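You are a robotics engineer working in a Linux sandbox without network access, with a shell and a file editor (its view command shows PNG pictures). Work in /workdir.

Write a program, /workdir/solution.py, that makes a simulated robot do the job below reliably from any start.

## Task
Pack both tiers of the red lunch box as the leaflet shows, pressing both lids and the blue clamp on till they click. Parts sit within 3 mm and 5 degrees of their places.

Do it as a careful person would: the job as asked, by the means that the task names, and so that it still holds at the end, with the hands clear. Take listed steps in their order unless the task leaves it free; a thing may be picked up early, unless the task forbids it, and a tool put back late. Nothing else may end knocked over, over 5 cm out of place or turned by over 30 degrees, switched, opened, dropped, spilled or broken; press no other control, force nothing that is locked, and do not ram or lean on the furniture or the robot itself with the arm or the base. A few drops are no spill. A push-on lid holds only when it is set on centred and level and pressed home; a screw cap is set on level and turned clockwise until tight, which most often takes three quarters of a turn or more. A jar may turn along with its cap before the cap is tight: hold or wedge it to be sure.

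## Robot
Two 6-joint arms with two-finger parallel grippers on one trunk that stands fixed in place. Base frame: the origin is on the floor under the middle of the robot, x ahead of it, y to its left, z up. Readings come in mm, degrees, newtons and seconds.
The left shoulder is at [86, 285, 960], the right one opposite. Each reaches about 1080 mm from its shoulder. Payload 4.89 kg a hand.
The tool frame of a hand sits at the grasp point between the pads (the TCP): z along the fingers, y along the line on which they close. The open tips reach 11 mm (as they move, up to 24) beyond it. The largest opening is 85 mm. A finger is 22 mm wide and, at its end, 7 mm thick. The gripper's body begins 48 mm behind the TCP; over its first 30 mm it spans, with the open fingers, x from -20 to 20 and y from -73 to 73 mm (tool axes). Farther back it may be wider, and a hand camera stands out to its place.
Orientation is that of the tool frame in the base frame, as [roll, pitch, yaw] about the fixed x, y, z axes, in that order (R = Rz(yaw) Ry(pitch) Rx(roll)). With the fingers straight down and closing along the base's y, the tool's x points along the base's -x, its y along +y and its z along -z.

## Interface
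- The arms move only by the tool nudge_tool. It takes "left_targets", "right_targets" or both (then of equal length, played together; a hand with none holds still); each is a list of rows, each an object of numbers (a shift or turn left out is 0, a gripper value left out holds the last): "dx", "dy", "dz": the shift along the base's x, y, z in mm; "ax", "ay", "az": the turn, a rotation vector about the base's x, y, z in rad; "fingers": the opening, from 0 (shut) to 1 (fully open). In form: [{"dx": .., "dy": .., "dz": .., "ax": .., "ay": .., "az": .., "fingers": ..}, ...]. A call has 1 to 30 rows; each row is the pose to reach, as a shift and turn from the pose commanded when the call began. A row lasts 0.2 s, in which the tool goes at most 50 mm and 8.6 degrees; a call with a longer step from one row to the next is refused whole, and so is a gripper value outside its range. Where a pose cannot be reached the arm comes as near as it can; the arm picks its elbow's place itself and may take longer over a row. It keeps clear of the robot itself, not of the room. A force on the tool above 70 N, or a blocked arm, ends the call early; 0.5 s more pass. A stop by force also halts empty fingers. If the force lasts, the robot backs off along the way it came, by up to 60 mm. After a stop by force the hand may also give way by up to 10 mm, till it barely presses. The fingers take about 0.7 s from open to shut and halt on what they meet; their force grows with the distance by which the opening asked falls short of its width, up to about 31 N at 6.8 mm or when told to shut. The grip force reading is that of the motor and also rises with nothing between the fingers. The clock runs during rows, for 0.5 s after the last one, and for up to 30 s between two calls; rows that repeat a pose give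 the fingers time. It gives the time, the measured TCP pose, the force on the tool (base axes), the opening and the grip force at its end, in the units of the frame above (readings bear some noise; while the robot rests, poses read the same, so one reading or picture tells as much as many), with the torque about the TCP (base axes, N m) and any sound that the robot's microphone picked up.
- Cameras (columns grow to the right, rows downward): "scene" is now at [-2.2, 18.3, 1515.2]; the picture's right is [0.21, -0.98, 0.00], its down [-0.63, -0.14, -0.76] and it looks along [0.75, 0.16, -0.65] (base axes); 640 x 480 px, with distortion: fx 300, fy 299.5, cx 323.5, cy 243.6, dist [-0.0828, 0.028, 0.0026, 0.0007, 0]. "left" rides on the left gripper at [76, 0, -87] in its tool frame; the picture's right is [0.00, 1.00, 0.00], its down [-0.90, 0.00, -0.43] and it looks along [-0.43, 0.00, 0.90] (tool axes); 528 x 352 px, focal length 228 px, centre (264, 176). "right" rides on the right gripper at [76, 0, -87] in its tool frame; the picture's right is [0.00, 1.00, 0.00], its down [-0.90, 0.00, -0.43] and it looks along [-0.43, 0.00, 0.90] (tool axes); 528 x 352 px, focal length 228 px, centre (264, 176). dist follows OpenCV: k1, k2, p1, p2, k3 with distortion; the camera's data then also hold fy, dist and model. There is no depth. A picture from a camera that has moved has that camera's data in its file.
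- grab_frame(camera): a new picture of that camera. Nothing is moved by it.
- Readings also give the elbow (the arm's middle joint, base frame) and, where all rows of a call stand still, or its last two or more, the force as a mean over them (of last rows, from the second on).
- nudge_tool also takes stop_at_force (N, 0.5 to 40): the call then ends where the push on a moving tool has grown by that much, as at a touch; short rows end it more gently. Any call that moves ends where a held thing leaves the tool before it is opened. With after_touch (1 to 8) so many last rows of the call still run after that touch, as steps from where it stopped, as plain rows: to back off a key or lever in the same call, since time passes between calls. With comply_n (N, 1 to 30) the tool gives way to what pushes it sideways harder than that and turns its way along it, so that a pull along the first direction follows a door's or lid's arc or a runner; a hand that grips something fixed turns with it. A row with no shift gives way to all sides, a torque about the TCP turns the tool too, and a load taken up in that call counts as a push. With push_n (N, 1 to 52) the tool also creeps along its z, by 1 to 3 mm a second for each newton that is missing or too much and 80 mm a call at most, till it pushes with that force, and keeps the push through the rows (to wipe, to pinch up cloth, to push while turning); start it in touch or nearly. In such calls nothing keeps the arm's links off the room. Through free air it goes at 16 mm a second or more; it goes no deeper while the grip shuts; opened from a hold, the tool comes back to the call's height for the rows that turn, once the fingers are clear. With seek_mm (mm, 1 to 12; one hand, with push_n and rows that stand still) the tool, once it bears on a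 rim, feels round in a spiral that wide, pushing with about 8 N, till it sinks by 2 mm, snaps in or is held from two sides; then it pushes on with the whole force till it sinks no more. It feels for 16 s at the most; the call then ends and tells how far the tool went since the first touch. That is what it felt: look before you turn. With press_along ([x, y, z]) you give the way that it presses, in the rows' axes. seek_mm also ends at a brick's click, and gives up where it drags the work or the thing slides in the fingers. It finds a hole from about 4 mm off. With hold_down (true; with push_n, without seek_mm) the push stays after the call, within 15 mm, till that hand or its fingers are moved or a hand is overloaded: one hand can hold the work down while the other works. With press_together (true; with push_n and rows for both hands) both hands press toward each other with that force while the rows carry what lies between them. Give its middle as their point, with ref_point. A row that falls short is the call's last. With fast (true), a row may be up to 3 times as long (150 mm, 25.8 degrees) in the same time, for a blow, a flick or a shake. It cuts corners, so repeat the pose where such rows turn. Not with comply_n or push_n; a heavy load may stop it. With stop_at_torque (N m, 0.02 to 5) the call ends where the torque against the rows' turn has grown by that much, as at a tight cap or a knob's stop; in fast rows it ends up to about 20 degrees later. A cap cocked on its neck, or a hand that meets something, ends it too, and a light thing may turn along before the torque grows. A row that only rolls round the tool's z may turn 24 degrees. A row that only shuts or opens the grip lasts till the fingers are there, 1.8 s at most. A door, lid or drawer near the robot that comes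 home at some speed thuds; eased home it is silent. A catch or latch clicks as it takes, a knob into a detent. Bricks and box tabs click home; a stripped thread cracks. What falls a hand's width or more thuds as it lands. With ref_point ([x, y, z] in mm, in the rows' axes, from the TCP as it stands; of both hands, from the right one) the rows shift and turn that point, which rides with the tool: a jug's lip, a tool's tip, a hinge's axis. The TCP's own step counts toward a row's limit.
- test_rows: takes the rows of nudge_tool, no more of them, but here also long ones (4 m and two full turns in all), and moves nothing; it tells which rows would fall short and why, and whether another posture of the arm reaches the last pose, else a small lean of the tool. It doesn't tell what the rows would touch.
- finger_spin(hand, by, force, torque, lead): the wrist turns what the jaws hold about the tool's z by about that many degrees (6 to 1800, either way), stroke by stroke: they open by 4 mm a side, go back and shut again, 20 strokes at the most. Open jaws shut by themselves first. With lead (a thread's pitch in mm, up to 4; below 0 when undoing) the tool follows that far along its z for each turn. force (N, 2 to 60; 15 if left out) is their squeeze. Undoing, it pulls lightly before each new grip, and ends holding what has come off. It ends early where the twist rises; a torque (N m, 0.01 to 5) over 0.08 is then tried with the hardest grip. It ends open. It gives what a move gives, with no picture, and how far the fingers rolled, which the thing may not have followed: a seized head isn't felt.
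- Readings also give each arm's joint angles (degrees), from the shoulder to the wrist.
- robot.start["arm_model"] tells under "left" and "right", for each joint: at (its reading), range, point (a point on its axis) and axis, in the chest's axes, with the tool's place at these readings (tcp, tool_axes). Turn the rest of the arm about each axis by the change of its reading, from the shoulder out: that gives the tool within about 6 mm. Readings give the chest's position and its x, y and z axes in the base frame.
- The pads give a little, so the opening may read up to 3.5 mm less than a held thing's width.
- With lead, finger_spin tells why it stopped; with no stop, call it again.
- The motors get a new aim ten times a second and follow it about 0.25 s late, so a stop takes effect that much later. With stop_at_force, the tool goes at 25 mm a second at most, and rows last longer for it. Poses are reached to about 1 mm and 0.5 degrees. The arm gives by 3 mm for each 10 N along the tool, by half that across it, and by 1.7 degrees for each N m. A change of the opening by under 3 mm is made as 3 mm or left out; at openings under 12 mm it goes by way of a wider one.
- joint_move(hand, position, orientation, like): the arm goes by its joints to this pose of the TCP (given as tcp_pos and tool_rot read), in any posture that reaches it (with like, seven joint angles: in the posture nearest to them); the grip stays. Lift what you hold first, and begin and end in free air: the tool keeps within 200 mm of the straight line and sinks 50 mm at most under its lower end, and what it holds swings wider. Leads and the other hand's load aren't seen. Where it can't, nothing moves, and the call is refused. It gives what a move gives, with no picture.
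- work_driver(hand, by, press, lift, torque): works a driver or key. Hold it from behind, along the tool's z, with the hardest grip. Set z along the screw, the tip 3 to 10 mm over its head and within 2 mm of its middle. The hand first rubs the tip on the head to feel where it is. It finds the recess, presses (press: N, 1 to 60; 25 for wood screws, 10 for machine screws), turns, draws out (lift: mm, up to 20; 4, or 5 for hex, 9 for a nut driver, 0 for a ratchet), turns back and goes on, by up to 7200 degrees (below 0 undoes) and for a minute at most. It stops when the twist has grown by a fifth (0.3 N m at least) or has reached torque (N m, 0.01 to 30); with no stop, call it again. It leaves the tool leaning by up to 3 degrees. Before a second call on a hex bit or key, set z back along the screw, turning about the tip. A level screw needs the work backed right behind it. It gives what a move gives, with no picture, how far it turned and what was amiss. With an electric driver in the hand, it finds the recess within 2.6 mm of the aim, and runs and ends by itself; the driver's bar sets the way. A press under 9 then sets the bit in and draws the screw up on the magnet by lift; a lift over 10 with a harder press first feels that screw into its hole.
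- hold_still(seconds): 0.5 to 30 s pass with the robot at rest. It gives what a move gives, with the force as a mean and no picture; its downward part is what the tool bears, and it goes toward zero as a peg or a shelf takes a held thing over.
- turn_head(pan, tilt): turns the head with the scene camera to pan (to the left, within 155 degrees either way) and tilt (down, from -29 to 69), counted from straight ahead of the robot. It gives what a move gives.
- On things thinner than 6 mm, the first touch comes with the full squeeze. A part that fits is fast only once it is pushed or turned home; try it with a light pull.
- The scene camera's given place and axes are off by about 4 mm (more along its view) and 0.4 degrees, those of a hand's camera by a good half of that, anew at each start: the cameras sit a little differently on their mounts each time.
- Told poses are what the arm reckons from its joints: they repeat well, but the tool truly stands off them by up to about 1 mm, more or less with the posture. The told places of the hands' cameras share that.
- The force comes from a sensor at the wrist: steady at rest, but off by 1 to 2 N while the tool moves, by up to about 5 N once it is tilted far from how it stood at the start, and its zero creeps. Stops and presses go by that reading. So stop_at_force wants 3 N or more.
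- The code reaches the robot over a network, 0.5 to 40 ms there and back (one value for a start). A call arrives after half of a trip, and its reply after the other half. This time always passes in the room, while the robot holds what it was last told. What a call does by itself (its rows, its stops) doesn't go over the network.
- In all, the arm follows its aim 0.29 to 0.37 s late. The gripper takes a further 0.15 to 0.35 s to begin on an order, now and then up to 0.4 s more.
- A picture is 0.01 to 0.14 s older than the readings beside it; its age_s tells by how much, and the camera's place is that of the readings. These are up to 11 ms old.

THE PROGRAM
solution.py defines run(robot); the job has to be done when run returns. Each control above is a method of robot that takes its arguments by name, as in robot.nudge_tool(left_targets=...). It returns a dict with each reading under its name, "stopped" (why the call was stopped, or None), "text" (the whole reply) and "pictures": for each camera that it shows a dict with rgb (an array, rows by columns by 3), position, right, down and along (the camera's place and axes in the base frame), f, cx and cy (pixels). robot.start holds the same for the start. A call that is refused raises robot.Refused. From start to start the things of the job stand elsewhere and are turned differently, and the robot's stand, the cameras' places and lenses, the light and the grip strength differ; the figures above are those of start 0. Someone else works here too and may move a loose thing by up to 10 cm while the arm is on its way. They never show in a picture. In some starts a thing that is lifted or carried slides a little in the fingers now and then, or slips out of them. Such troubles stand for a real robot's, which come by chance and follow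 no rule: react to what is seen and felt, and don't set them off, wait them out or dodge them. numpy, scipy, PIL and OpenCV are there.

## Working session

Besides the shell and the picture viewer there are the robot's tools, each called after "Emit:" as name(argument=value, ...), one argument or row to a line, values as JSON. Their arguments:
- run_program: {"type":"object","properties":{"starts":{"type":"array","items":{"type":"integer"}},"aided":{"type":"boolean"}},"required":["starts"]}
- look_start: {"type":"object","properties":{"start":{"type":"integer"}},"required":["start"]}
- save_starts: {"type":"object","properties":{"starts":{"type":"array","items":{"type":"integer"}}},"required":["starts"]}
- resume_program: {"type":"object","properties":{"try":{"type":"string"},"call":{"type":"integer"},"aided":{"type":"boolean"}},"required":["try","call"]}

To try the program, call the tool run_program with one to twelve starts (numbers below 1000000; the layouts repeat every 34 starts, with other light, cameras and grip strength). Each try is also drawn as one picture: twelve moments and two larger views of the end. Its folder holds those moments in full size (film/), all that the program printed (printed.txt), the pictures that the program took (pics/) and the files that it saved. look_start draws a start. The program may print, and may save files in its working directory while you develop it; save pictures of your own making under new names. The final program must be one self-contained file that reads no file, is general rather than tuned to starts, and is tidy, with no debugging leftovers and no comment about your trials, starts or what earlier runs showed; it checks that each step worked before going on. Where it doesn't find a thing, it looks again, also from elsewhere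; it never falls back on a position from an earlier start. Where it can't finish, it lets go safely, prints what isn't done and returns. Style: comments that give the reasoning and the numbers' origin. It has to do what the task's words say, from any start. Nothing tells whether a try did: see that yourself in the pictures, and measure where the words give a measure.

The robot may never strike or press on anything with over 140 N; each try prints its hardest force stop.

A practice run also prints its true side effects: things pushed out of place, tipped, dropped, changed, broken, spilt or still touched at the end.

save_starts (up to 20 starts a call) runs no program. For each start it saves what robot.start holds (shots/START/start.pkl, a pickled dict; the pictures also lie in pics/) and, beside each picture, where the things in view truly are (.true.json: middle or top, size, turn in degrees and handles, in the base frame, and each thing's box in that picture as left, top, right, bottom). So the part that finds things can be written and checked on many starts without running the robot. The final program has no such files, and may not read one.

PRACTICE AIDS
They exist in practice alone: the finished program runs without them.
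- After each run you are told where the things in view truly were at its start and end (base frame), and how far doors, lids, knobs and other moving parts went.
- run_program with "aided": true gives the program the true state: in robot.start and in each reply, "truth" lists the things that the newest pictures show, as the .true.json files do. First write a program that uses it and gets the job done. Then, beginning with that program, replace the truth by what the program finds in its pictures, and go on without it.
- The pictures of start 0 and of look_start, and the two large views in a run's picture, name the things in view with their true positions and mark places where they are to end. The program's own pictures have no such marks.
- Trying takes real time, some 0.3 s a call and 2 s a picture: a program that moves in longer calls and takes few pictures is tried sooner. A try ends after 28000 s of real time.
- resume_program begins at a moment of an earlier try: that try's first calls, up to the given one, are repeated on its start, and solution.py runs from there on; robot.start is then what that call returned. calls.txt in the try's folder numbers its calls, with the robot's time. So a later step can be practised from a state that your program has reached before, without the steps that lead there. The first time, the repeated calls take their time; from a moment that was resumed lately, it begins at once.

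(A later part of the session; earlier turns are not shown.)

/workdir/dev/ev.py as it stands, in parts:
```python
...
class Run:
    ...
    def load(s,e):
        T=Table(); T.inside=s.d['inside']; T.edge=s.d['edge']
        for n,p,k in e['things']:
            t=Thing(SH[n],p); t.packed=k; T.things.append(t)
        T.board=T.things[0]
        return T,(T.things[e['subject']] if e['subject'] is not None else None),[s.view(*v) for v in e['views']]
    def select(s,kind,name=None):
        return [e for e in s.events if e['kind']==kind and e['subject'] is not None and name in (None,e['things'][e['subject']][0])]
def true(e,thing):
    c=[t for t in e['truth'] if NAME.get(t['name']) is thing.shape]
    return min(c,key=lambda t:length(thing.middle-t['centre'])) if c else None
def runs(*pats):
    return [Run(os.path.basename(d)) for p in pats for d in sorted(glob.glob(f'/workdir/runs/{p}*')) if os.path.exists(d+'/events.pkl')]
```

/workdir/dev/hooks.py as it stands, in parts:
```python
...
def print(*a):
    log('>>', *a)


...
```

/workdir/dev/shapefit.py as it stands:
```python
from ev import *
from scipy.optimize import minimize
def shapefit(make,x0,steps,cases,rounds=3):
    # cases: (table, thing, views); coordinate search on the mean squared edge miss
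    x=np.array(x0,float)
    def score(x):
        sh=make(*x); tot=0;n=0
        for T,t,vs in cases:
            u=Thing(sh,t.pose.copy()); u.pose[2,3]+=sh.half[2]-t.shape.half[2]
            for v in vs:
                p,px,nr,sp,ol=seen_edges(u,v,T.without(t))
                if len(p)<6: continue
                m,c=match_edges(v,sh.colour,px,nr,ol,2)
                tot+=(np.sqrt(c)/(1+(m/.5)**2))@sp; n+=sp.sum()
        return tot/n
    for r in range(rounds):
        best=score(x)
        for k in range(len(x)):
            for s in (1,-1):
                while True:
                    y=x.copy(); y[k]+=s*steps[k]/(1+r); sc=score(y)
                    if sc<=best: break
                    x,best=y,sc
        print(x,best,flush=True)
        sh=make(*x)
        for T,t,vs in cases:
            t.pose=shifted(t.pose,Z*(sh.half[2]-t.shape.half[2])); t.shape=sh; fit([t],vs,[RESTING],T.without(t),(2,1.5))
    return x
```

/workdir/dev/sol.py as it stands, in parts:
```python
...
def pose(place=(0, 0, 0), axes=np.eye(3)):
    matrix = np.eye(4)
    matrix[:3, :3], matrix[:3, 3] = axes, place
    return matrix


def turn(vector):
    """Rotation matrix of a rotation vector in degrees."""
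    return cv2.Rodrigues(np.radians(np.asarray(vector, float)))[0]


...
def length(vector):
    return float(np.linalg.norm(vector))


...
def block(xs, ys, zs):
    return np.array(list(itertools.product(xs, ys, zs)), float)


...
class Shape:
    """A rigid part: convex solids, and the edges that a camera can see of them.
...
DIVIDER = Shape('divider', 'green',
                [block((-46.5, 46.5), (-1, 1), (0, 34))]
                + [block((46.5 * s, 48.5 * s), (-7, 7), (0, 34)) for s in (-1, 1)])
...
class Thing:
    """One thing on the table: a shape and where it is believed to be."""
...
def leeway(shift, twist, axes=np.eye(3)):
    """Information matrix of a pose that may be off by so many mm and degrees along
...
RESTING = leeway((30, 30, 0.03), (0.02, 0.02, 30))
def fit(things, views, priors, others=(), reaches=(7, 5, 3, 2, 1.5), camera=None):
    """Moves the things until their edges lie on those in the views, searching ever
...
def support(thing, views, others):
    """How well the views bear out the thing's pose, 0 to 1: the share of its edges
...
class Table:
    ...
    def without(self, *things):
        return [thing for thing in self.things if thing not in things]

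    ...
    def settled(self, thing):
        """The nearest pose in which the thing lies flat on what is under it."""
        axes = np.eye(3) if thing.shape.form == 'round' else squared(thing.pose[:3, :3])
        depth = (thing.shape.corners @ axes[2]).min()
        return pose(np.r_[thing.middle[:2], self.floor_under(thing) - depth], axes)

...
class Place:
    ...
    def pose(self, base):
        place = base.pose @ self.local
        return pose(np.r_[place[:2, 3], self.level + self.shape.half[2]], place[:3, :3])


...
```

```bash
cd /workdir; for d in runs/016* runs/017* runs/018*; do echo $d; grep -E "GRIP|lifted" $d/log.txt | cut -c1-200; done | head -120
```

```text
runs/016_start34
[68] GRIP broccoli right 23.8 ask 21.2 [-0.2 -0.   0.2]
[187] GRIP salad cup left 45 ask 43.8 [0.1 0.2 0.2]
runs/016_start37
[67] GRIP broccoli right 23.8 ask 21.2 [-0.2 -0.5  1. ]
[186] GRIP salad cup left 45 ask 43.8 [ 0.2  0.3 -0.5]
runs/017_start37
[65] GRIP sausage right 44.0 [ 0.1 -0.3 -0.2]
[390] GRIP rice roll right 52.0 [ 0.  -0.4  0.4]
[704] GRIP omelette slice left 40.3 [ 0.  -0.1  0.2]
runs/018_start34
[90] GRIP omelette slice left 40.3 2.5 -0.1/0.9 +0.3/0.9 -1.1/1.8 -1.1/1.0 -1.1/1.7 -1.1/1.9 +0.3/1.1 -0.7/1.6 -0.7/1.5 -0.1/1.1 +0.3/0.9 -1.1/1.8
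[94]     lifted 36.7 err [ 1.  -0.2  0.2] yaw -0.3 tilt 0/0
[132] GRIP omelette slice left 40.3 3.5 +0.3/0.8! -0.4/1.1 -0.1/1.1 -1.4/1.7 -0.4/1.1 +0.3/1.5 -1.4/1.4 -0.4/1.8 -0.1/0.9 -1.4/1.7 -0.1/1.1 -0.1/0.2!
[136]     lifted 36.4 err [-0.5  1.6  0. ] yaw -0.1 tilt 90/90
[177] GRIP rice roll right 52.0 3 +0.3/1.7 +0.6/1.2! -0.7/2.1 +0.3/1.1 -1.4/1.9! +0.3/1.5 -0.7/1.5 +0.3/1.3 -1.4/2.3 +0.0/2.3 +0.6/1.1 +0.0/1.9
[181]     lifted 49.0 err [0.1 0.1 0.5] yaw 0.3 tilt 0/0
[224] GRIP rice roll right 52.0 4.2 +0.5/1.2! -0.2/1.2 +0.1/1.3! -1.6/1.8 +0.1/1.1 -1.6/1.5 +0.1/1.3 -0.5/1.1 -0.9/1.3 +0.1/0.9! +0.1/0.8! -0.9/1.3
[228]     lifted 46.9 err [ 0.2 -0.2  1. ] yaw 0.1 tilt 180/180
[269] GRIP rice roll left 52.0 10 +1.5/4.9 +1.2/5.5 +1.9/4.8 +1.5/5.1 +1.2/5.0 +1.5/4.9 +1.5/5.2 +1.2/5.1 +1.2/5.5 +1.5/5.0 +1.2/5.5 +0.8/5.0
[273]     lifted 42.8 err [-2.  -1.4  1.8] yaw 0.3 tilt 5/0
[309] GRIP tomato left 23.8 1.4 +0.4/0.7 +0.4/0.5 +0.4/1.7 +0.4/0.4 +0.4/1.1 +0.4/1.2 -0.3/3.8 +0.4/0.7 +0.4/1.8 +0.4/0.8 +0.4/0.0 +0.4/1.2
[313]     lifted 22.8 err [-0.  -0.1 -0.9] yaw 0.0 tilt 0/0
[349] GRIP tomato left 23.8 4 +2.3/5.3 +2.3/6.5 +2.3/6.3 +2.3/6.0 +2.3/6.3 +2.3/6.3 +2.3/6.3 +2.3/5.1 +2.3/6.4 +2.3/5.9 +2.3/6.2 +2.3/6.2
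[353]     lifted 22.1 err [ 0.7  0.6 -0.5] yaw 0.0 tilt 0/0
[393] GRIP toast finger left 52.0 1.2 +0.5/1.5! +0.5/0.4 +0.5/2.0 -0.5/4.3 -0.1/2.3! +0.5/0.9 +0.9/1.1 -0.1/1.8 +0.5/0.9 -0.1/1.6 +0.5/1.3 +0.9/0.5
[397]     lifted 51.7 err [0.5 0.2 1. ] yaw 0.5 tilt 0/0
[436] GRIP toast finger left 52.0 3.2 +1.5/5.1 +1.2/5.5 +1.5/4.6 +1.2/6.0 +1.5/4.1 +1.2/4.9 +1.2/5.9 +1.5/4.3 +1.5/5.0 +1.2/5.6 +1.5/3.9 +1.2/5.4
[440]     lifted 50.0 err [-0.1 -0.3  1.2] yaw 1.6 tilt 15/15
runs/018_start37
[88] GRIP omelette slice right 40.3 2.5 -0.6/1.4 -0.3/2.0 -1.0/1.3 -0.6/1.4 -0.3/1.0 -0.6/1.6 -0.3/1.1 -0.6/1.5 -0.3/1.2 -0.6/1.4 -1.0/2.2 -0.6/1.5
[92]     lifted 36.8 err [-0.3 -0.1  1. ] yaw 0.4 tilt 0/0
[133] GRIP omelette slice left 40.3 3.5 -0.8/2.1 -0.3/1.3 -0.8/1.6 +0.7/1.1! +0.0/1.2 -0.8/1.4 +0.4/0.5! +0.0/1.4 -1.3/0.9 -1.3/1.1 -0.8/1.4 -0.8/1.1
[137]     lifted 36.0 err [-1.3  0.1 -0.5] yaw 0.1 tilt 0/0
[178] GRIP rice roll right 52.0 3 -1.0/0.9 -1.5/2.1 +0.2/1.7 -1.5/0.9 +0.2/0.6 -1.0/1.2 -0.5/1.7 -1.0/1.3 -0.5/1.5 +0.2/1.3 -1.0/1.2 +0.2/0.9!
[182]     lifted 49.2 err [-0.1  0.4  0.6] yaw -0.3 tilt 0/1
[222] GRIP rice roll right 52.0 4.2 +0.2/1.3 -1.3/2.8 -1.3/2.6 +0.2/1.5 +0.2/1.2 -1.3/1.8 -1.0/2.1 +0.7/1.8! +0.7/0.8! +0.2/1.0! -1.3/1.8 +0.2/1.7
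[226]     lifted 48.0 err [-1.3  0.3 -0.7] yaw -0.0 tilt 0/1
[268] GRIP rice roll right 52.0 10 +0.8/1.6! -1.5/3.6 +0.8/1.5! -1.5/3.6 -2.0/3.6 -1.5/3.1 +0.5/2.2 +0.5/2.4 -1.2/2.8 -1.2/3.0 -1.2/3.6 +0.5/1.9!
[272]     lifted 42.5 err [-1.1  0.3 -0.7] yaw -0.5 tilt 0/0
[308] GRIP tomato right 23.8 1.4 +0.4/0.8 +0.4/0.4 +0.1/1.5 +0.1/0.4 +0.4/0.1 +0.1/1.0 +0.1/0.9 +0.4/0.4 +0.1/1.3 +0.1/0.2 +0.4/0.1 +0.1/1.1
[312]     lifted 22.5 err [ 0.6  1.7 -0.5] yaw 0.0 tilt 0/1
[347] GRIP tomato right 23.8 4 +2.2/6.4 +2.2/5.7 +2.2/5.7 +2.2/5.7 +2.2/7.0 +2.2/6.4 +2.2/7.3 +2.2/7.3 +2.2/6.8 +2.2/5.9 +2.2/6.1 +2.2/6.3
[351]     lifted 22.0 err [-0.3  0.7 -0.4] yaw 0.0 tilt 0/1
[397] GRIP toast finger right 52.0 1.2 +0.4/1.8! +0.4/1.7 +0.4/1.1! +0.4/2.3 +0.4/2.0! +0.4/1.9! +0.4/1.5! +0.4/1.5 +0.4/1.6! +0.4/1.9 +0.4/1.9! +0.4/2.5
[401]     lifted 51.2 err [-1.3 -0.1 -0.8] yaw -0.3 tilt 3/0
[441] GRIP toast finger left 52.0 3.2 +1.7/5.1 +1.7/5.4 +1.7/5.1 +1.7/4.3 +1.2/5.6 +1.7/4.8 +1.2/6.1 +1.7/4.9 +1.2/5.4 +1.2/5.5 +1.2/6.0 +1.7/4.5
[445]     lifted 50.5 err [ 0.3 -0.3  0.7] yaw 0.2 tilt 0/0
runs/018_start38
[90] GRIP omelette slice right 40.3 2.5 -0.2/1.4 +0.2/1.5 -0.9/1.1 +0.2/1.3 -0.9/2.1 +0.2/1.0 -1.4/1.1 -0.2/1.2 +0.2/1.4 -1.4/2.1 -0.2/1.2 -0.2/1.4!
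[94]     lifted 37.6 err [-0.5 -0.9  1.8] yaw 0.3 tilt 0/0
[132] GRIP omelette slice left 40.3 3.5 -0.4/2.2 +0.1/1.9 +0.1/0.8 -1.2/2.5 -1.6/2.3 -0.8/2.8 -1.2/2.6 +0.1/1.7 -1.6/2.3 +0.1/1.3 +0.1/1.6 -1.2/2.6
[136]     lifted 35.6 err [ 0.9 -0.7  0.6] yaw 0.2 tilt 0/1
[175] GRIP rice roll right 52.0 3 -0.2/1.4 +0.2/1.0 -1.0/1.3 +0.2/1.9 -1.4/1.7 -0.2/0.6 +0.2/1.4 -1.4/1.3 -0.2/1.1 +0.2/1.3 -0.2/1.3 +0.2/1.2
[179]     lifted 49.2 err [-0.1  0.2  0.8] yaw 0.2 tilt 180/180
[218] GRIP rice roll right 32.4 4.2 +0.2/2.5 -0.1/3.9 +0.2/2.8 +0.2/2.8 -1.0/4.1 -0.6/3.7 -0.6/3.5 -0.1/2.8 +0.2/2.9 -0.1/2.9 +0.6/2.5 +0.2/2.8
[222]     lifted 28.1 (no truth)
[265] GRIP rice roll left 52.0 10 +0.8/5.1 +1.2/5.3 +1.2/5.6 +0.4/3.4! +0.4/3.0 +0.0/1.4! -0.4/1.8 +0.0/1.6 +0.0/1.4 -1.6/2.2 +0.0/1.9 -1.6/2.1!
[269]     lifted 40.4 (no truth)
[305] GRIP tomato right 23.8 1.4 +0.4/1.9 +0.4/1.1 +0.4/2.0 +0.4/1.3 +0.4/0.9 +0.4/2.1 +0.4/1.5 +0.4/0.5 +0.4/1.6 +0.4/1.5 +0.4/1.1 +0.4/2.3
[309]     lifted 22.8 (no truth)
[346] GRIP tomato left 23.8 4 +1.8/6.0 +1.4/7.6 +1.8/6.0 +1.4/8.7 +1.8/5.9 +1.4/7.8 +1.8/5.9 +1.4/8.2 +1.8/5.6 +1.4/8.7 +1.8/6.1 +1.4/8.3
[350]     lifted 21.2 (no truth)
[392] GRIP toast finger right 52.0 1.2 +0.3/1.4 -0.0/2.1 -0.8/5.4 -0.8/5.2 -0.8/5.5 -0.4/5.4 -0.8/4.9 -0.8/5.6 -0.4/5.2 -0.8/5.3 -0.8/5.6 -0.8/5.7
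[396]     lifted 50.0 (no truth)
[441] GRIP toast finger left 52.0 3.2 +1.2/6.0 +1.6/5.0 +1.2/6.0! +1.2/5.5 +1.2/5.8! +1.2/5.6 +1.2/6.5! +1.2/4.8 +1.2/6.2! +1.6/5.0 +0.4/2.0! +0.4/1.2
[445]     lifted 49.2 (no truth)
```

```bash
cd /workdir; cat runs/01[2-8]*/log.txt 2>/dev/null | grep '  !' | sed 's/^\[[0-9]*\]//' | sed 's/[0-9.]\+/N/g' | sort | uniq -c | sort -rn | head -20; ls runs/012*/ | head -30; grep -h "stopped\|left the" runs/012*/printed.txt | sed 's/[0-9.]\+/N/g' | sort | uniq -c | sort -rn | head
```

```text
     41     ! None stopped in row N (right hand): the held thing left the tool; the commanded pose is now the measured one
     39     ! None stopped in row N (left hand): the held thing left the tool; the commanded pose is now the measured one
runs/012_start34/:
calls.txt
events.pkl
film
film.png
pics
printed.txt
solution.py

runs/012_start36/:
calls.txt
events.pkl
film
film.png
pics
printed.txt
solution.py

runs/012_start37/:
calls.txt
events.pkl
film
film.png
pics
printed.txt
solution.py

runs/012_start38/:
calls.txt
events.pkl
      8 [N Ns]    ! None stopped in row N (left hand): the held thing left the tool; the commanded pose is now the measured one
      4 [N Ns]    ! None stopped in row N (right hand): the held thing left the tool; the commanded pose is now the measured one
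      3 Trying again: the left arm was stopped in row N (left hand): the held thing left the tool; the commanded pose is now the measured oneN
      1 Trying again: the right arm was stopped in row N (right hand): the held thing left the tool; the commanded pose is now the measured oneN
```

View /workdir/start0/pics/000_scene.png

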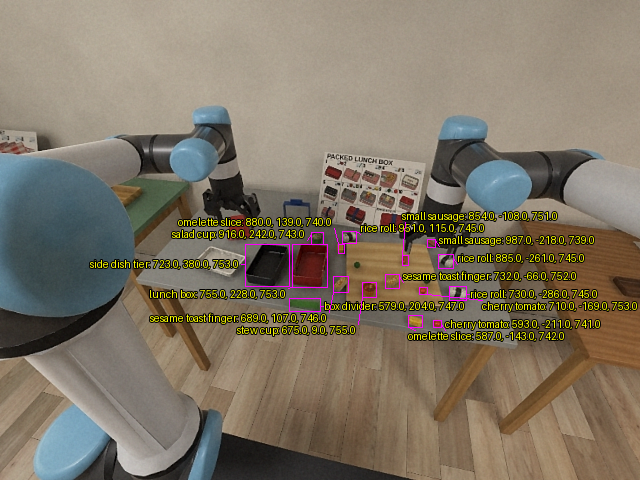

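```bash
cd /workdir; for d in runs/011* runs/012*; do echo $d; grep -hE "divider|feel|seated|in hand|follow" $d/printed.txt | head -24 | cut -c1-210; done
```

```text
runs/011_start28
runs/012_start34
[61 130s]   locate divider r15 True at [580. 205. 747.] s0.67 moved 1.2 err [1. 1. 0.] yaw 0.1 tilt 0/0 
[61 130s] MOVE divider left -> place c0.0 g0.0 w2 lean 0>0 tilt 0>0
[71 150s]   in hand s0.57 shift [ 1.2  0.1 -0.4] turn [ 0.   1.6 -0.1] opening 2.7 err [0.7 1.  1. ] yaw 0.6 tilt 2/0
[71 150s]   follow lunch box s0.76 moved [ 0.8 -0.7  0. ] 0.17 err [0.8 0.1 0. ] yaw -0.3 tilt 0/0
[74 155s]   feel above 41.5 F [0.6 0.2 0.9]>[-0.6  0.5  4. ] T [-5.  6.  1.]>[-14.  -2.   0.] -> [-0.6  0.   0. ]
[78 160s]   feel above 41.7 F [-0.5  0.   0.6]>[0.8 0.5 3.9] T [-5. -9. -1.]>[-17.  -6.   3.] -> [-0.6  0.   0. ]
[82 170s]   seated at [-1.3  0.3  1.8] F [-0.5 -0.4  1.5]
[89 184s]   follow lunch box s0.78 moved [-0.1  0.7 -0. ] -0.26 err [0.7 0.7 0. ] yaw 0.4 tilt 0/0
[89 184s]   locate divider r15 True at [730.3 226.9 751. ] s0.55 moved 2.2 err [ 0.3 -0.1 -0. ] yaw 0.1 tilt 0/0 
[89 184s]   check divider ok [-0.5 -0.1 -0. ] turn 0.4 TRUE [-1.  -0.7 -0. ] tilt 0
[106 219s]   in hand s0.54 shift [-1.1 -0.8  2.7] turn [ 0.2  4.3 -1.1] opening 45.2 err [ 2.1 -0.3 -0.9] yaw 1.1 tilt 4/5
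[106 219s]   follow lunch box s0.84 moved [0.9 0.5 0. ] -0.07 err [1.6 1.2 0. ] yaw 0.4 tilt 0/0
[118 242s]   follow lunch box s0.67 moved [-1.2 -0.6  0. ] -0.01 err [0.4 0.6 0.1] yaw 0.4 tilt 0/0
[138 289s]   in hand s0.57 shift [-1.   1.1  1.2] turn [1.1 6.2 0.8] opening 45.2 err [0.5 0.9 0.6] yaw -0.8 tilt 7/1
[138 289s]   follow lunch box s0.81 moved [0.8 0.  0. ] 0.04 err [1.2 0.7 0.1] yaw 0.4 tilt 0/0
[150 312s]   follow lunch box s0.72 moved [-0.9 -0.   0. ] 0.00 err [0.2 0.7 0.1] yaw 0.4 tilt 0/0
[168 354s]   in hand s0.44 shift [ 0.8 -0.7 -0.5] turn [-0.7 -0.2 -0.5] opening 45.2 err [0.5 0.2 1.5] yaw 0.3 tilt 90/180
[189 396s]   in hand s0.39 shift [ 1.7 -0.6  1. ] turn [-0.5  3.  -0.8] opening 45.9 err [ 0.9 -1.   2.2] yaw 8.8 tilt 93/92
[211 443s]   in hand s0.43 shift [-0.1 -0.5  0. ] turn [-0.4 -0.6 -1. ] opening 45.6 err [ 0.9 -0.8  1.8] yaw 0.8 tilt 1/0
[234 488s]   in hand s0.56 shift [-1.   1.1  1.3] turn [0.2 1.1 0.7] opening 45.6 err [ 0.6  2.2 -0. ] yaw -0.3 tilt 1/1
[234 488s]   follow lunch box s0.78 moved [0.1 0.2 0. ] 0.04 err [0.4 0.9 0.1] yaw 0.4 tilt 0/0
[247 519s]   follow lunch box s0.68 moved [ 0.5 -0.2  0. ] -0.02 err [0.9 0.7 0.1] yaw 0.4 tilt 0/0
[276 576s]   in hand s0.54 shift [ 0.4 -0.8 -0.2] turn [-1.2 -0.8 -0.5] opening 45.2 err [ 2.  -0.5  0.6] yaw 0.9 tilt 1/0
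[276 576s]   follow lunch box s0.79 moved [-0.5  0.2  0. ] 0.17 err [0.4 0.8 0.1] yaw 0.6 tilt 0/0
runs/012_start36
[61 132s]   locate divider r15 True at [678.4 361.4 747. ] s0.70 moved 0.6 err [ 0.4 -0.6  0. ] yaw 0.1 tilt 0/0 
[61 132s] MOVE divider left -> place c0.0 g0.0 w2 lean 0>0 tilt 0>0
[70 150s]   in hand s0.66 shift [ 0.1  0.7 -0.3] turn [-0.2  0.9 -0.8] opening 2.8 err [1.  0.2 0.1] yaw 0.5 tilt 1/0
[70 150s]   follow lunch box s0.82 moved [-0.1 -1.9  0. ] 0.03 err [ 0.2 -0.6  0. ] yaw 0.2 tilt 0/0
[73 156s]   feel above 31.2 F [0.2 0.3 0.5]>[-1.4  0.6  4.3] T [-4. -4.  2.]>[ -5. -13.   3.] -> [0.  0.6 0. ]
[77 161s]   feel above 31.4 F [0.2 0.2 0.6]>[-0.9  0.7  3.2] T [-3. -1.  2.]>[ -9. -14.   2.] -> [-0.  -0.6 -0. ]
[81 166s]   feel above 30.9 F [0.2 0.6 0.1]>[-1.4  0.8  5. ] T [-8.  2.  0.]>[-10. -20.   0.] -> [0.  1.2 0. ]
[85 170s]   feel above 32.8 F [0.5 0.4 0.3]>[0.1 0.2 4. ] T [-9.  6.  0.]>[ 1. 24.  0.] -> [-0.  -1.2  0. ]
[89 175s]   feel above 31.6 F [0.1 0.1 0.5]>[-0.8  0.4  3.5] T [-1.  1.  2.]>[-2. -8.  1.] -> [-0.   1.8 -0. ]
[93 180s]   feel above 33.1 F [0.2 0.  0.8]>[-0.2  0.   4.5] T [-1.  3.  1.]>[ 3. 22.  1.] -> [-0.  -1.8 -0. ]
[97 189s]   seated at [0.1 0.1 0.7] F [0.2 0.2 0.9]
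[104 204s]   follow lunch box s0.83 moved [ 0.  -0.2 -0. ] -0.27 err [ 0.2  0.1 -0. ] yaw -0.1 tilt 0/0
[104 204s]   locate divider r15 True at [772.2 166.1 751. ] s0.63 moved 0.9 err [ 1.2  0.1 -0. ] yaw 0.2 tilt 0/0 
[104 204s]   check divider ok [ 0.1  0.3 -0. ] turn 0.8 TRUE [ 0.2 -0.7 -0. ] tilt 0
[122 243s]   in hand s0.56 shift [0.1 0.9 0.6] turn [0.6 0.7 0.1] opening 46.0 err [-0.8  0.6  0.9] yaw -0.5 tilt 1/0
[122 243s]   follow lunch box s0.81 moved [-0.1  0.2 -0. ] 0.02 err [ 0.1  0.3 -0. ] yaw -0.0 tilt 0/0
[135 272s]   follow lunch box s0.76 moved [ 0.2 -0.1  0. ] -0.06 err [0.2 0.2 0. ] yaw -0.1 tilt 0/0
[153 314s]   in hand s0.67 shift [-0.9  0.7  0.4] turn [0.9 0.3 0.5] opening 46.0 err [-0.8  0.6  0.6] yaw -0.5 tilt 1/0
[153 314s]   follow lunch box s0.85 moved [-0.1  0.2 -0. ] -0.06 err [0.2 0.4 0. ] yaw -0.2 tilt 0/0
[166 340s]   follow lunch box s0.77 moved [ 0.  -0.3 -0. ] 0.03 err [ 0.2  0.1 -0. ] yaw -0.1 tilt 0/0
[187 394s]   in hand s0.59 shift [-0.6  1.   1.1] turn [0.2 3.8 0.2] opening 46.0 err [ 0.9 -0.1  1. ] yaw -0.6 tilt 4/1
[187 394s]   follow lunch box s0.68 moved [-0.4 -0.1  0. ] -0.16 err [-0.2 -0.1 -0. ] yaw -0.3 tilt 0/0
[199 418s]   follow lunch box s0.77 moved [0.3 0.1 0. ] 0.14 err [0.1 0.  0. ] yaw -0.1 tilt 0/0
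[209 441s]   in hand s0.66 shift [ 0.1 -0.8  0.8] turn [-0.5 -0.1 -0.5] opening 46.0 err [-0.4  0.2  0.9] yaw 0.2 tilt 90/1
runs/012_start37
[70 145s]   in hand s0.81 shift [ 0.1 -0.2  0. ] turn [ 0.  -0.5  0. ] opening 2.8 err [ 0.   0.1 -0.1] yaw 0.4 tilt 1/1
[84 174s]   locate divider r15 True at [704.8  67.1 747. ] s0.68 moved 0.9 err [-0.2  0.1  0. ] yaw -0.3 tilt 0/0 
[84 174s] MOVE divider left -> place c0.0 g0.0 w2 lean 0>0 tilt 0>0
[93 190s]   in hand s0.56 shift [ 0.8 -0.3 -0.2] turn [-0.1  1.2  0.1] opening 2.8 err [ 0.1 -0.8  1.3] yaw 0.1 tilt 1/1
[93 190s]   follow lunch box s0.76 moved [-0.2  0.2  0. ] -0.16 err [ 0.2 -0.3  0.3] yaw -0.2 tilt 0/0
[96 196s]   feel above 33.8 F [0.2 0.1 0.6]>[ 0.5 -0.1  3.9] T [-2.  7.  1.]>[ 1. 16.  1.] -> [ 0.   0.6 -0. ]
[100 201s]   feel above 31.4 F [-0.6  0.3  1.2]>[-1.5  0.2  4.9] T [ -3. -11.   2.]>[  5. -22.   2.] -> [-0.  -0.6 -0. ]
[104 209s]   seated at [-0.2 -0.2  1.9] F [-0.1 -0.2  1.1]
[111 224s]   follow lunch box s0.72 moved [-0.1  0.2 -0. ] -0.05 err [ 0.1 -0.1  0.2] yaw -0.2 tilt 0/0
[111 224s]   locate divider r15 True at [803.2 -32.  751.2] s0.56 moved 1.8 err [-0.8  0.   0.2] yaw 0.2 tilt 0/0 
[111 224s]   check divider ok [-0.1 -0.8  0.2] turn 0.5 TRUE [ 0. -0. -0.] tilt 0
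[130 266s]   in hand s0.70 shift [ 1.2 -1.5  0.6] turn [-0.8  1.  -1. ] opening 44.0 err [-1.8 -0.2  1.3] yaw 1.1 tilt 1/1
[130 266s]   follow lunch box s0.80 moved [-0.4 -0.1  0. ] 0.30 err [-0.3 -0.2  0.2] yaw 0.1 tilt 0/0
[145 303s]   follow lunch box s0.73 moved [ 0.4 -0.  -0. ] -0.18 err [ 0.1 -0.2  0.2] yaw -0.1 tilt 0/0
[241 483s]   in hand s0.40 shift [0.4 1.3 0.5] turn [ 0.6 -0.4  0.5] opening 44.8 err [-1.4  0.2  1.6] yaw -0.6 tilt 1/1
[241 483s]   follow lunch box s0.86 moved [-0.5 -9.5 -0. ] -0.03 err [-0.4 -9.7  0.2] yaw -0.1 tilt 0/0
[253 508s]   follow lunch box s0.50 moved [-0.1  3.3  0. ] 0.07 err [-0.5 -6.4  0.2] yaw -0.1 tilt 0/0
[265 532s]   in hand s0.57 shift [-0.3 -1.3  0.6] turn [-0.9 -0.4 -1. ] opening 43.5 err [-1.6 -1.6 -0.1] yaw 1.1 tilt 1/1
[265 532s]   follow lunch box s0.55 moved [1.1 0.6 0. ] 0.22 err [ 0.5 -5.8  0.2] yaw 0.2 tilt 0/0
[277 558s]   follow lunch box s0.62 moved [-0.5  4.7 -0. ] -0.47 err [ 0.1 -1.2  0.2] yaw -0.3 tilt 0/0
[287 577s]   in hand s0.25 shift [0.9 0.3 0.1] turn [ 0.1  0.6 -0.7] opening 44.8 err [-4.2  3.4 54.4] yaw 1.6 tilt 1/0
[287 577s]   follow lunch box s0.72 moved [0.5 1.1 0. ] 0.24 err [ 0.5 -0.   0.2] yaw -0.1 tilt 0/0
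[325 655s]   in hand s0.58 shift [ 1.  -1.3 -0.2] turn [-1.4 -0.6 -1.4] opening 42.8 err [-1.  -0.5  1.8] yaw 1.2 tilt 2/8
[325 655s]   follow lunch box s0.66 moved [-0.1 -0.4  0. ] 0.18 err [ 0.5 -0.4  0.2] yaw 0.1 tilt 0/0
runs/012_start38
[60 128s]   locate divider r15 True at [643.3 265.5 748.5] s0.65 moved 0.6 err [ 0.3 -0.5  1.5] yaw 0.3 tilt 1/0 
[60 128s] MOVE divider left -> place c0.0 g0.0 w2 lean 1>0 tilt 1>0
[69 144s]   in hand s0.12 shift [0. 0. 0.] turn [0. 0. 0.] opening 2.8 err [0.6 0.  5.5] yaw 0.5 tilt 0/1
Trying again: the divider does not sit in the hand as it should.
[78 163s]   locate divider r15 True at [660.8 387.7 747.9] s0.69 moved 4.9 err [ 0.8 -0.3  0.9] yaw -0.1 tilt 1/0 
[78 163s] MOVE divider left -> place c0.0 g0.0 w2 lean 1>0 tilt 1>0
[87 180s]   in hand s0.11 shift [0. 0. 0.] turn [0. 0. 0.] opening 2.8 err [ 0.4 -0.2  1.2] yaw 0.1 tilt 0/0
Trying again: the divider does not sit in the hand as it should.
[96 199s]   locate divider r15 True at [660.8 388.5 747. ] s0.63 moved 1.4 err [0.8 0.5 0. ] yaw 0.0 tilt 0/0 
[96 199s] MOVE divider left -> place c0.0 g0.0 w2 lean 0>0 tilt 0>0
[105 215s]   in hand s0.10 shift [0. 0. 0.] turn [0. 0. 0.] opening 2.8 err [ 1.4 -0.7  1. ] yaw -0.4 tilt 0/0
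Trying again: the divider does not sit in the hand as it should.
[114 235s]   locate divider r15 True at [659.5 387.5 747. ] s0.67 moved 0.5 err [ 1.5 -0.5  0. ] yaw -0.5 tilt 0/0 
[114 235s] MOVE divider left -> place c0.0 g0.0 w2 lean 0>0 tilt 0>0
[131 265s]   locate divider r15 True at [660.6 387.6 747. ] s0.66 moved 17.6 err [ 1.6 -0.4  0. ] yaw 0.2 tilt 0/0 
[131 265s] MOVE divider left -> place c0.0 g0.0 w2 lean 0>0 tilt 0>0
[140 282s]   in hand s0.10 shift [0. 0. 0.] turn [0. 0. 0.] opening 2.8 err [ 2.  -0.  -0.3] yaw 0.5 tilt 0/0
Trying again: the divider does not sit in the hand as it should.
[149 301s]   locate divider r15 True at [659.4 388.3 747. ] s0.64 moved 1.2 err [1.4 0.3 0. ] yaw -0.1 tilt 0/0 
[149 301s] MOVE divider left -> place c0.0 g0.0 w2 lean 0>0 tilt 0>0
[158 317s]   in hand s0.10 shift [0. 0. 0.] turn [0. 0. 0.] opening 2.8 err [ 1.1 -0.4  0. ] yaw 0.4 tilt 0/0
Trying again: the divider does not sit in the hand as it should.
[167 337s]   locate divider r15 True at [659.6 387.7 748. ] s0.67 moved 1.1 err [ 0.6 -0.3  1. ] yaw -0.2 tilt 1/0 
[167 337s] MOVE divider left -> place c0.0 g0.0 w2 lean 1>0 tilt 1>0
```

```bash
cd /workdir/dev; cat > e6.py <<'E'
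from shapefit import *
cases=[]
for r in runs('012','013'):
    n=0
    for e in r.select('locate','divider'):
        if e['radius']!=15 or e['things'][e['subject']][2]: continue
        T,t,vs=r.load(e); tr=true(e,t)
        if not tr or tr['tilt']>0 or n>2 or length(t.middle-tr['centre'])>5: continue
        t.pose=pose(tr['centre'],turn(Z*(tr['yaw']+90)));t.pose=T.settled(t); fit([t],vs,[RESTING],T.without(t),(4,3,2,1.5)); cases.append((T,t,vs)); n+=1
print(len(cases))
def make(th,x1,x2,w,h):
    return Shape('divider','green',[block((-x1,x1),(-th,th),(0,h))]+[block((x1*s,x2*s),(-w,w),(0,h)) for s in (-1,1)])
shapefit(make,[1.4,46.5,48.5,7.1,34],[.2,.3,.2,.2,.3],cases)
for r in runs('012'):
    for e in r.select('load','divider')[:3]:
        T,t,vs=r.load(e); out=[]
        for sh in (DIVIDER,make(1.5,46.2,48.5,7.2,34)):
            u=Thing(sh,t.pose); fit([u],vs,[leeway((3,.7,1),(.3,6,1),vs[0].tool[:3,:3])],T.without(t),(6,4,3,2,1.5)); out.append((round(support(u,vs,T.without(t)),2),vs[0].tool[:3,:3].T@(u.middle-t.middle)))
        print(r.name,out)
E
python e6.py; python - <<'E'
import pickle,glob
d=pickle.load(open(glob.glob('/workdir/shots/*/start.pkl')[0],'rb')); print([k for k in d])
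E
grep -h "mean" /workdir/runs/00[1-7]*/printed.txt | head -3 | cut -c1-600
```

```text
6
[ 1.2 46.5 48.3  6.7 34.3] 0.555883528906548
[ 1.3  46.2  48.1   6.6  34.45] 0.5805905220633338
[ 1.37 46.2  48.1   6.73 34.45] 0.5887564797556019
012_start34 [(np.float64(0.57), array([ 1.18,  0.07, -0.44])), (np.float64(0.16), array([ 1.02, -0.05,  0.04]))]
012_start36 [(np.float64(0.66), array([ 0.12,  0.66, -0.34])), (np.float64(0.16), array([-0.07, -0.03,  0.19]))]
012_start37 [(np.float64(0.56), array([ 0.79, -0.32, -0.22])), (np.float64(0.15), array([ 0.8 ,  0.01, -0.21]))]
012_start38 [(np.float64(0.12), array([ 1.09, -0.03,  0.  ])), (np.float64(0.13), array([ 0.74, -0.02,  0.01]))]
012_start38 [(np.float64(0.11), array([ 0.7 , -0.13, -0.45])), (np.float64(0.15), array([ 0.62,  0.01, -0.17]))]
012_start38 [(np.float64(0.1), array([ 1.21, -0.07, -0.41])), (np.float64(0.15), array([ 1.23, -0.07, -0.39]))]
['stopped', 'text', 'time_s', 'left_tcp_pos', 'left_tool_rot', 'left_contact_force', 'left_ft_torque', 'left_width', 'left_grasp_force', 'left_joint angles', 'left_elbow', 'right_tcp_pos', 'right_tool_rot', 'right_contact_force', 'right_ft_torque', 'right_width', 'right_grasp_force', 'right_joint angles', 'right_elbow', 'chest position', 'chest axes', 'head pan, tilt', 'pictures', 'arm_model']
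left_mean force: [0.01, -0.08, -1.54]
right_mean force: [-0.05, -0.06, -0.04]
```

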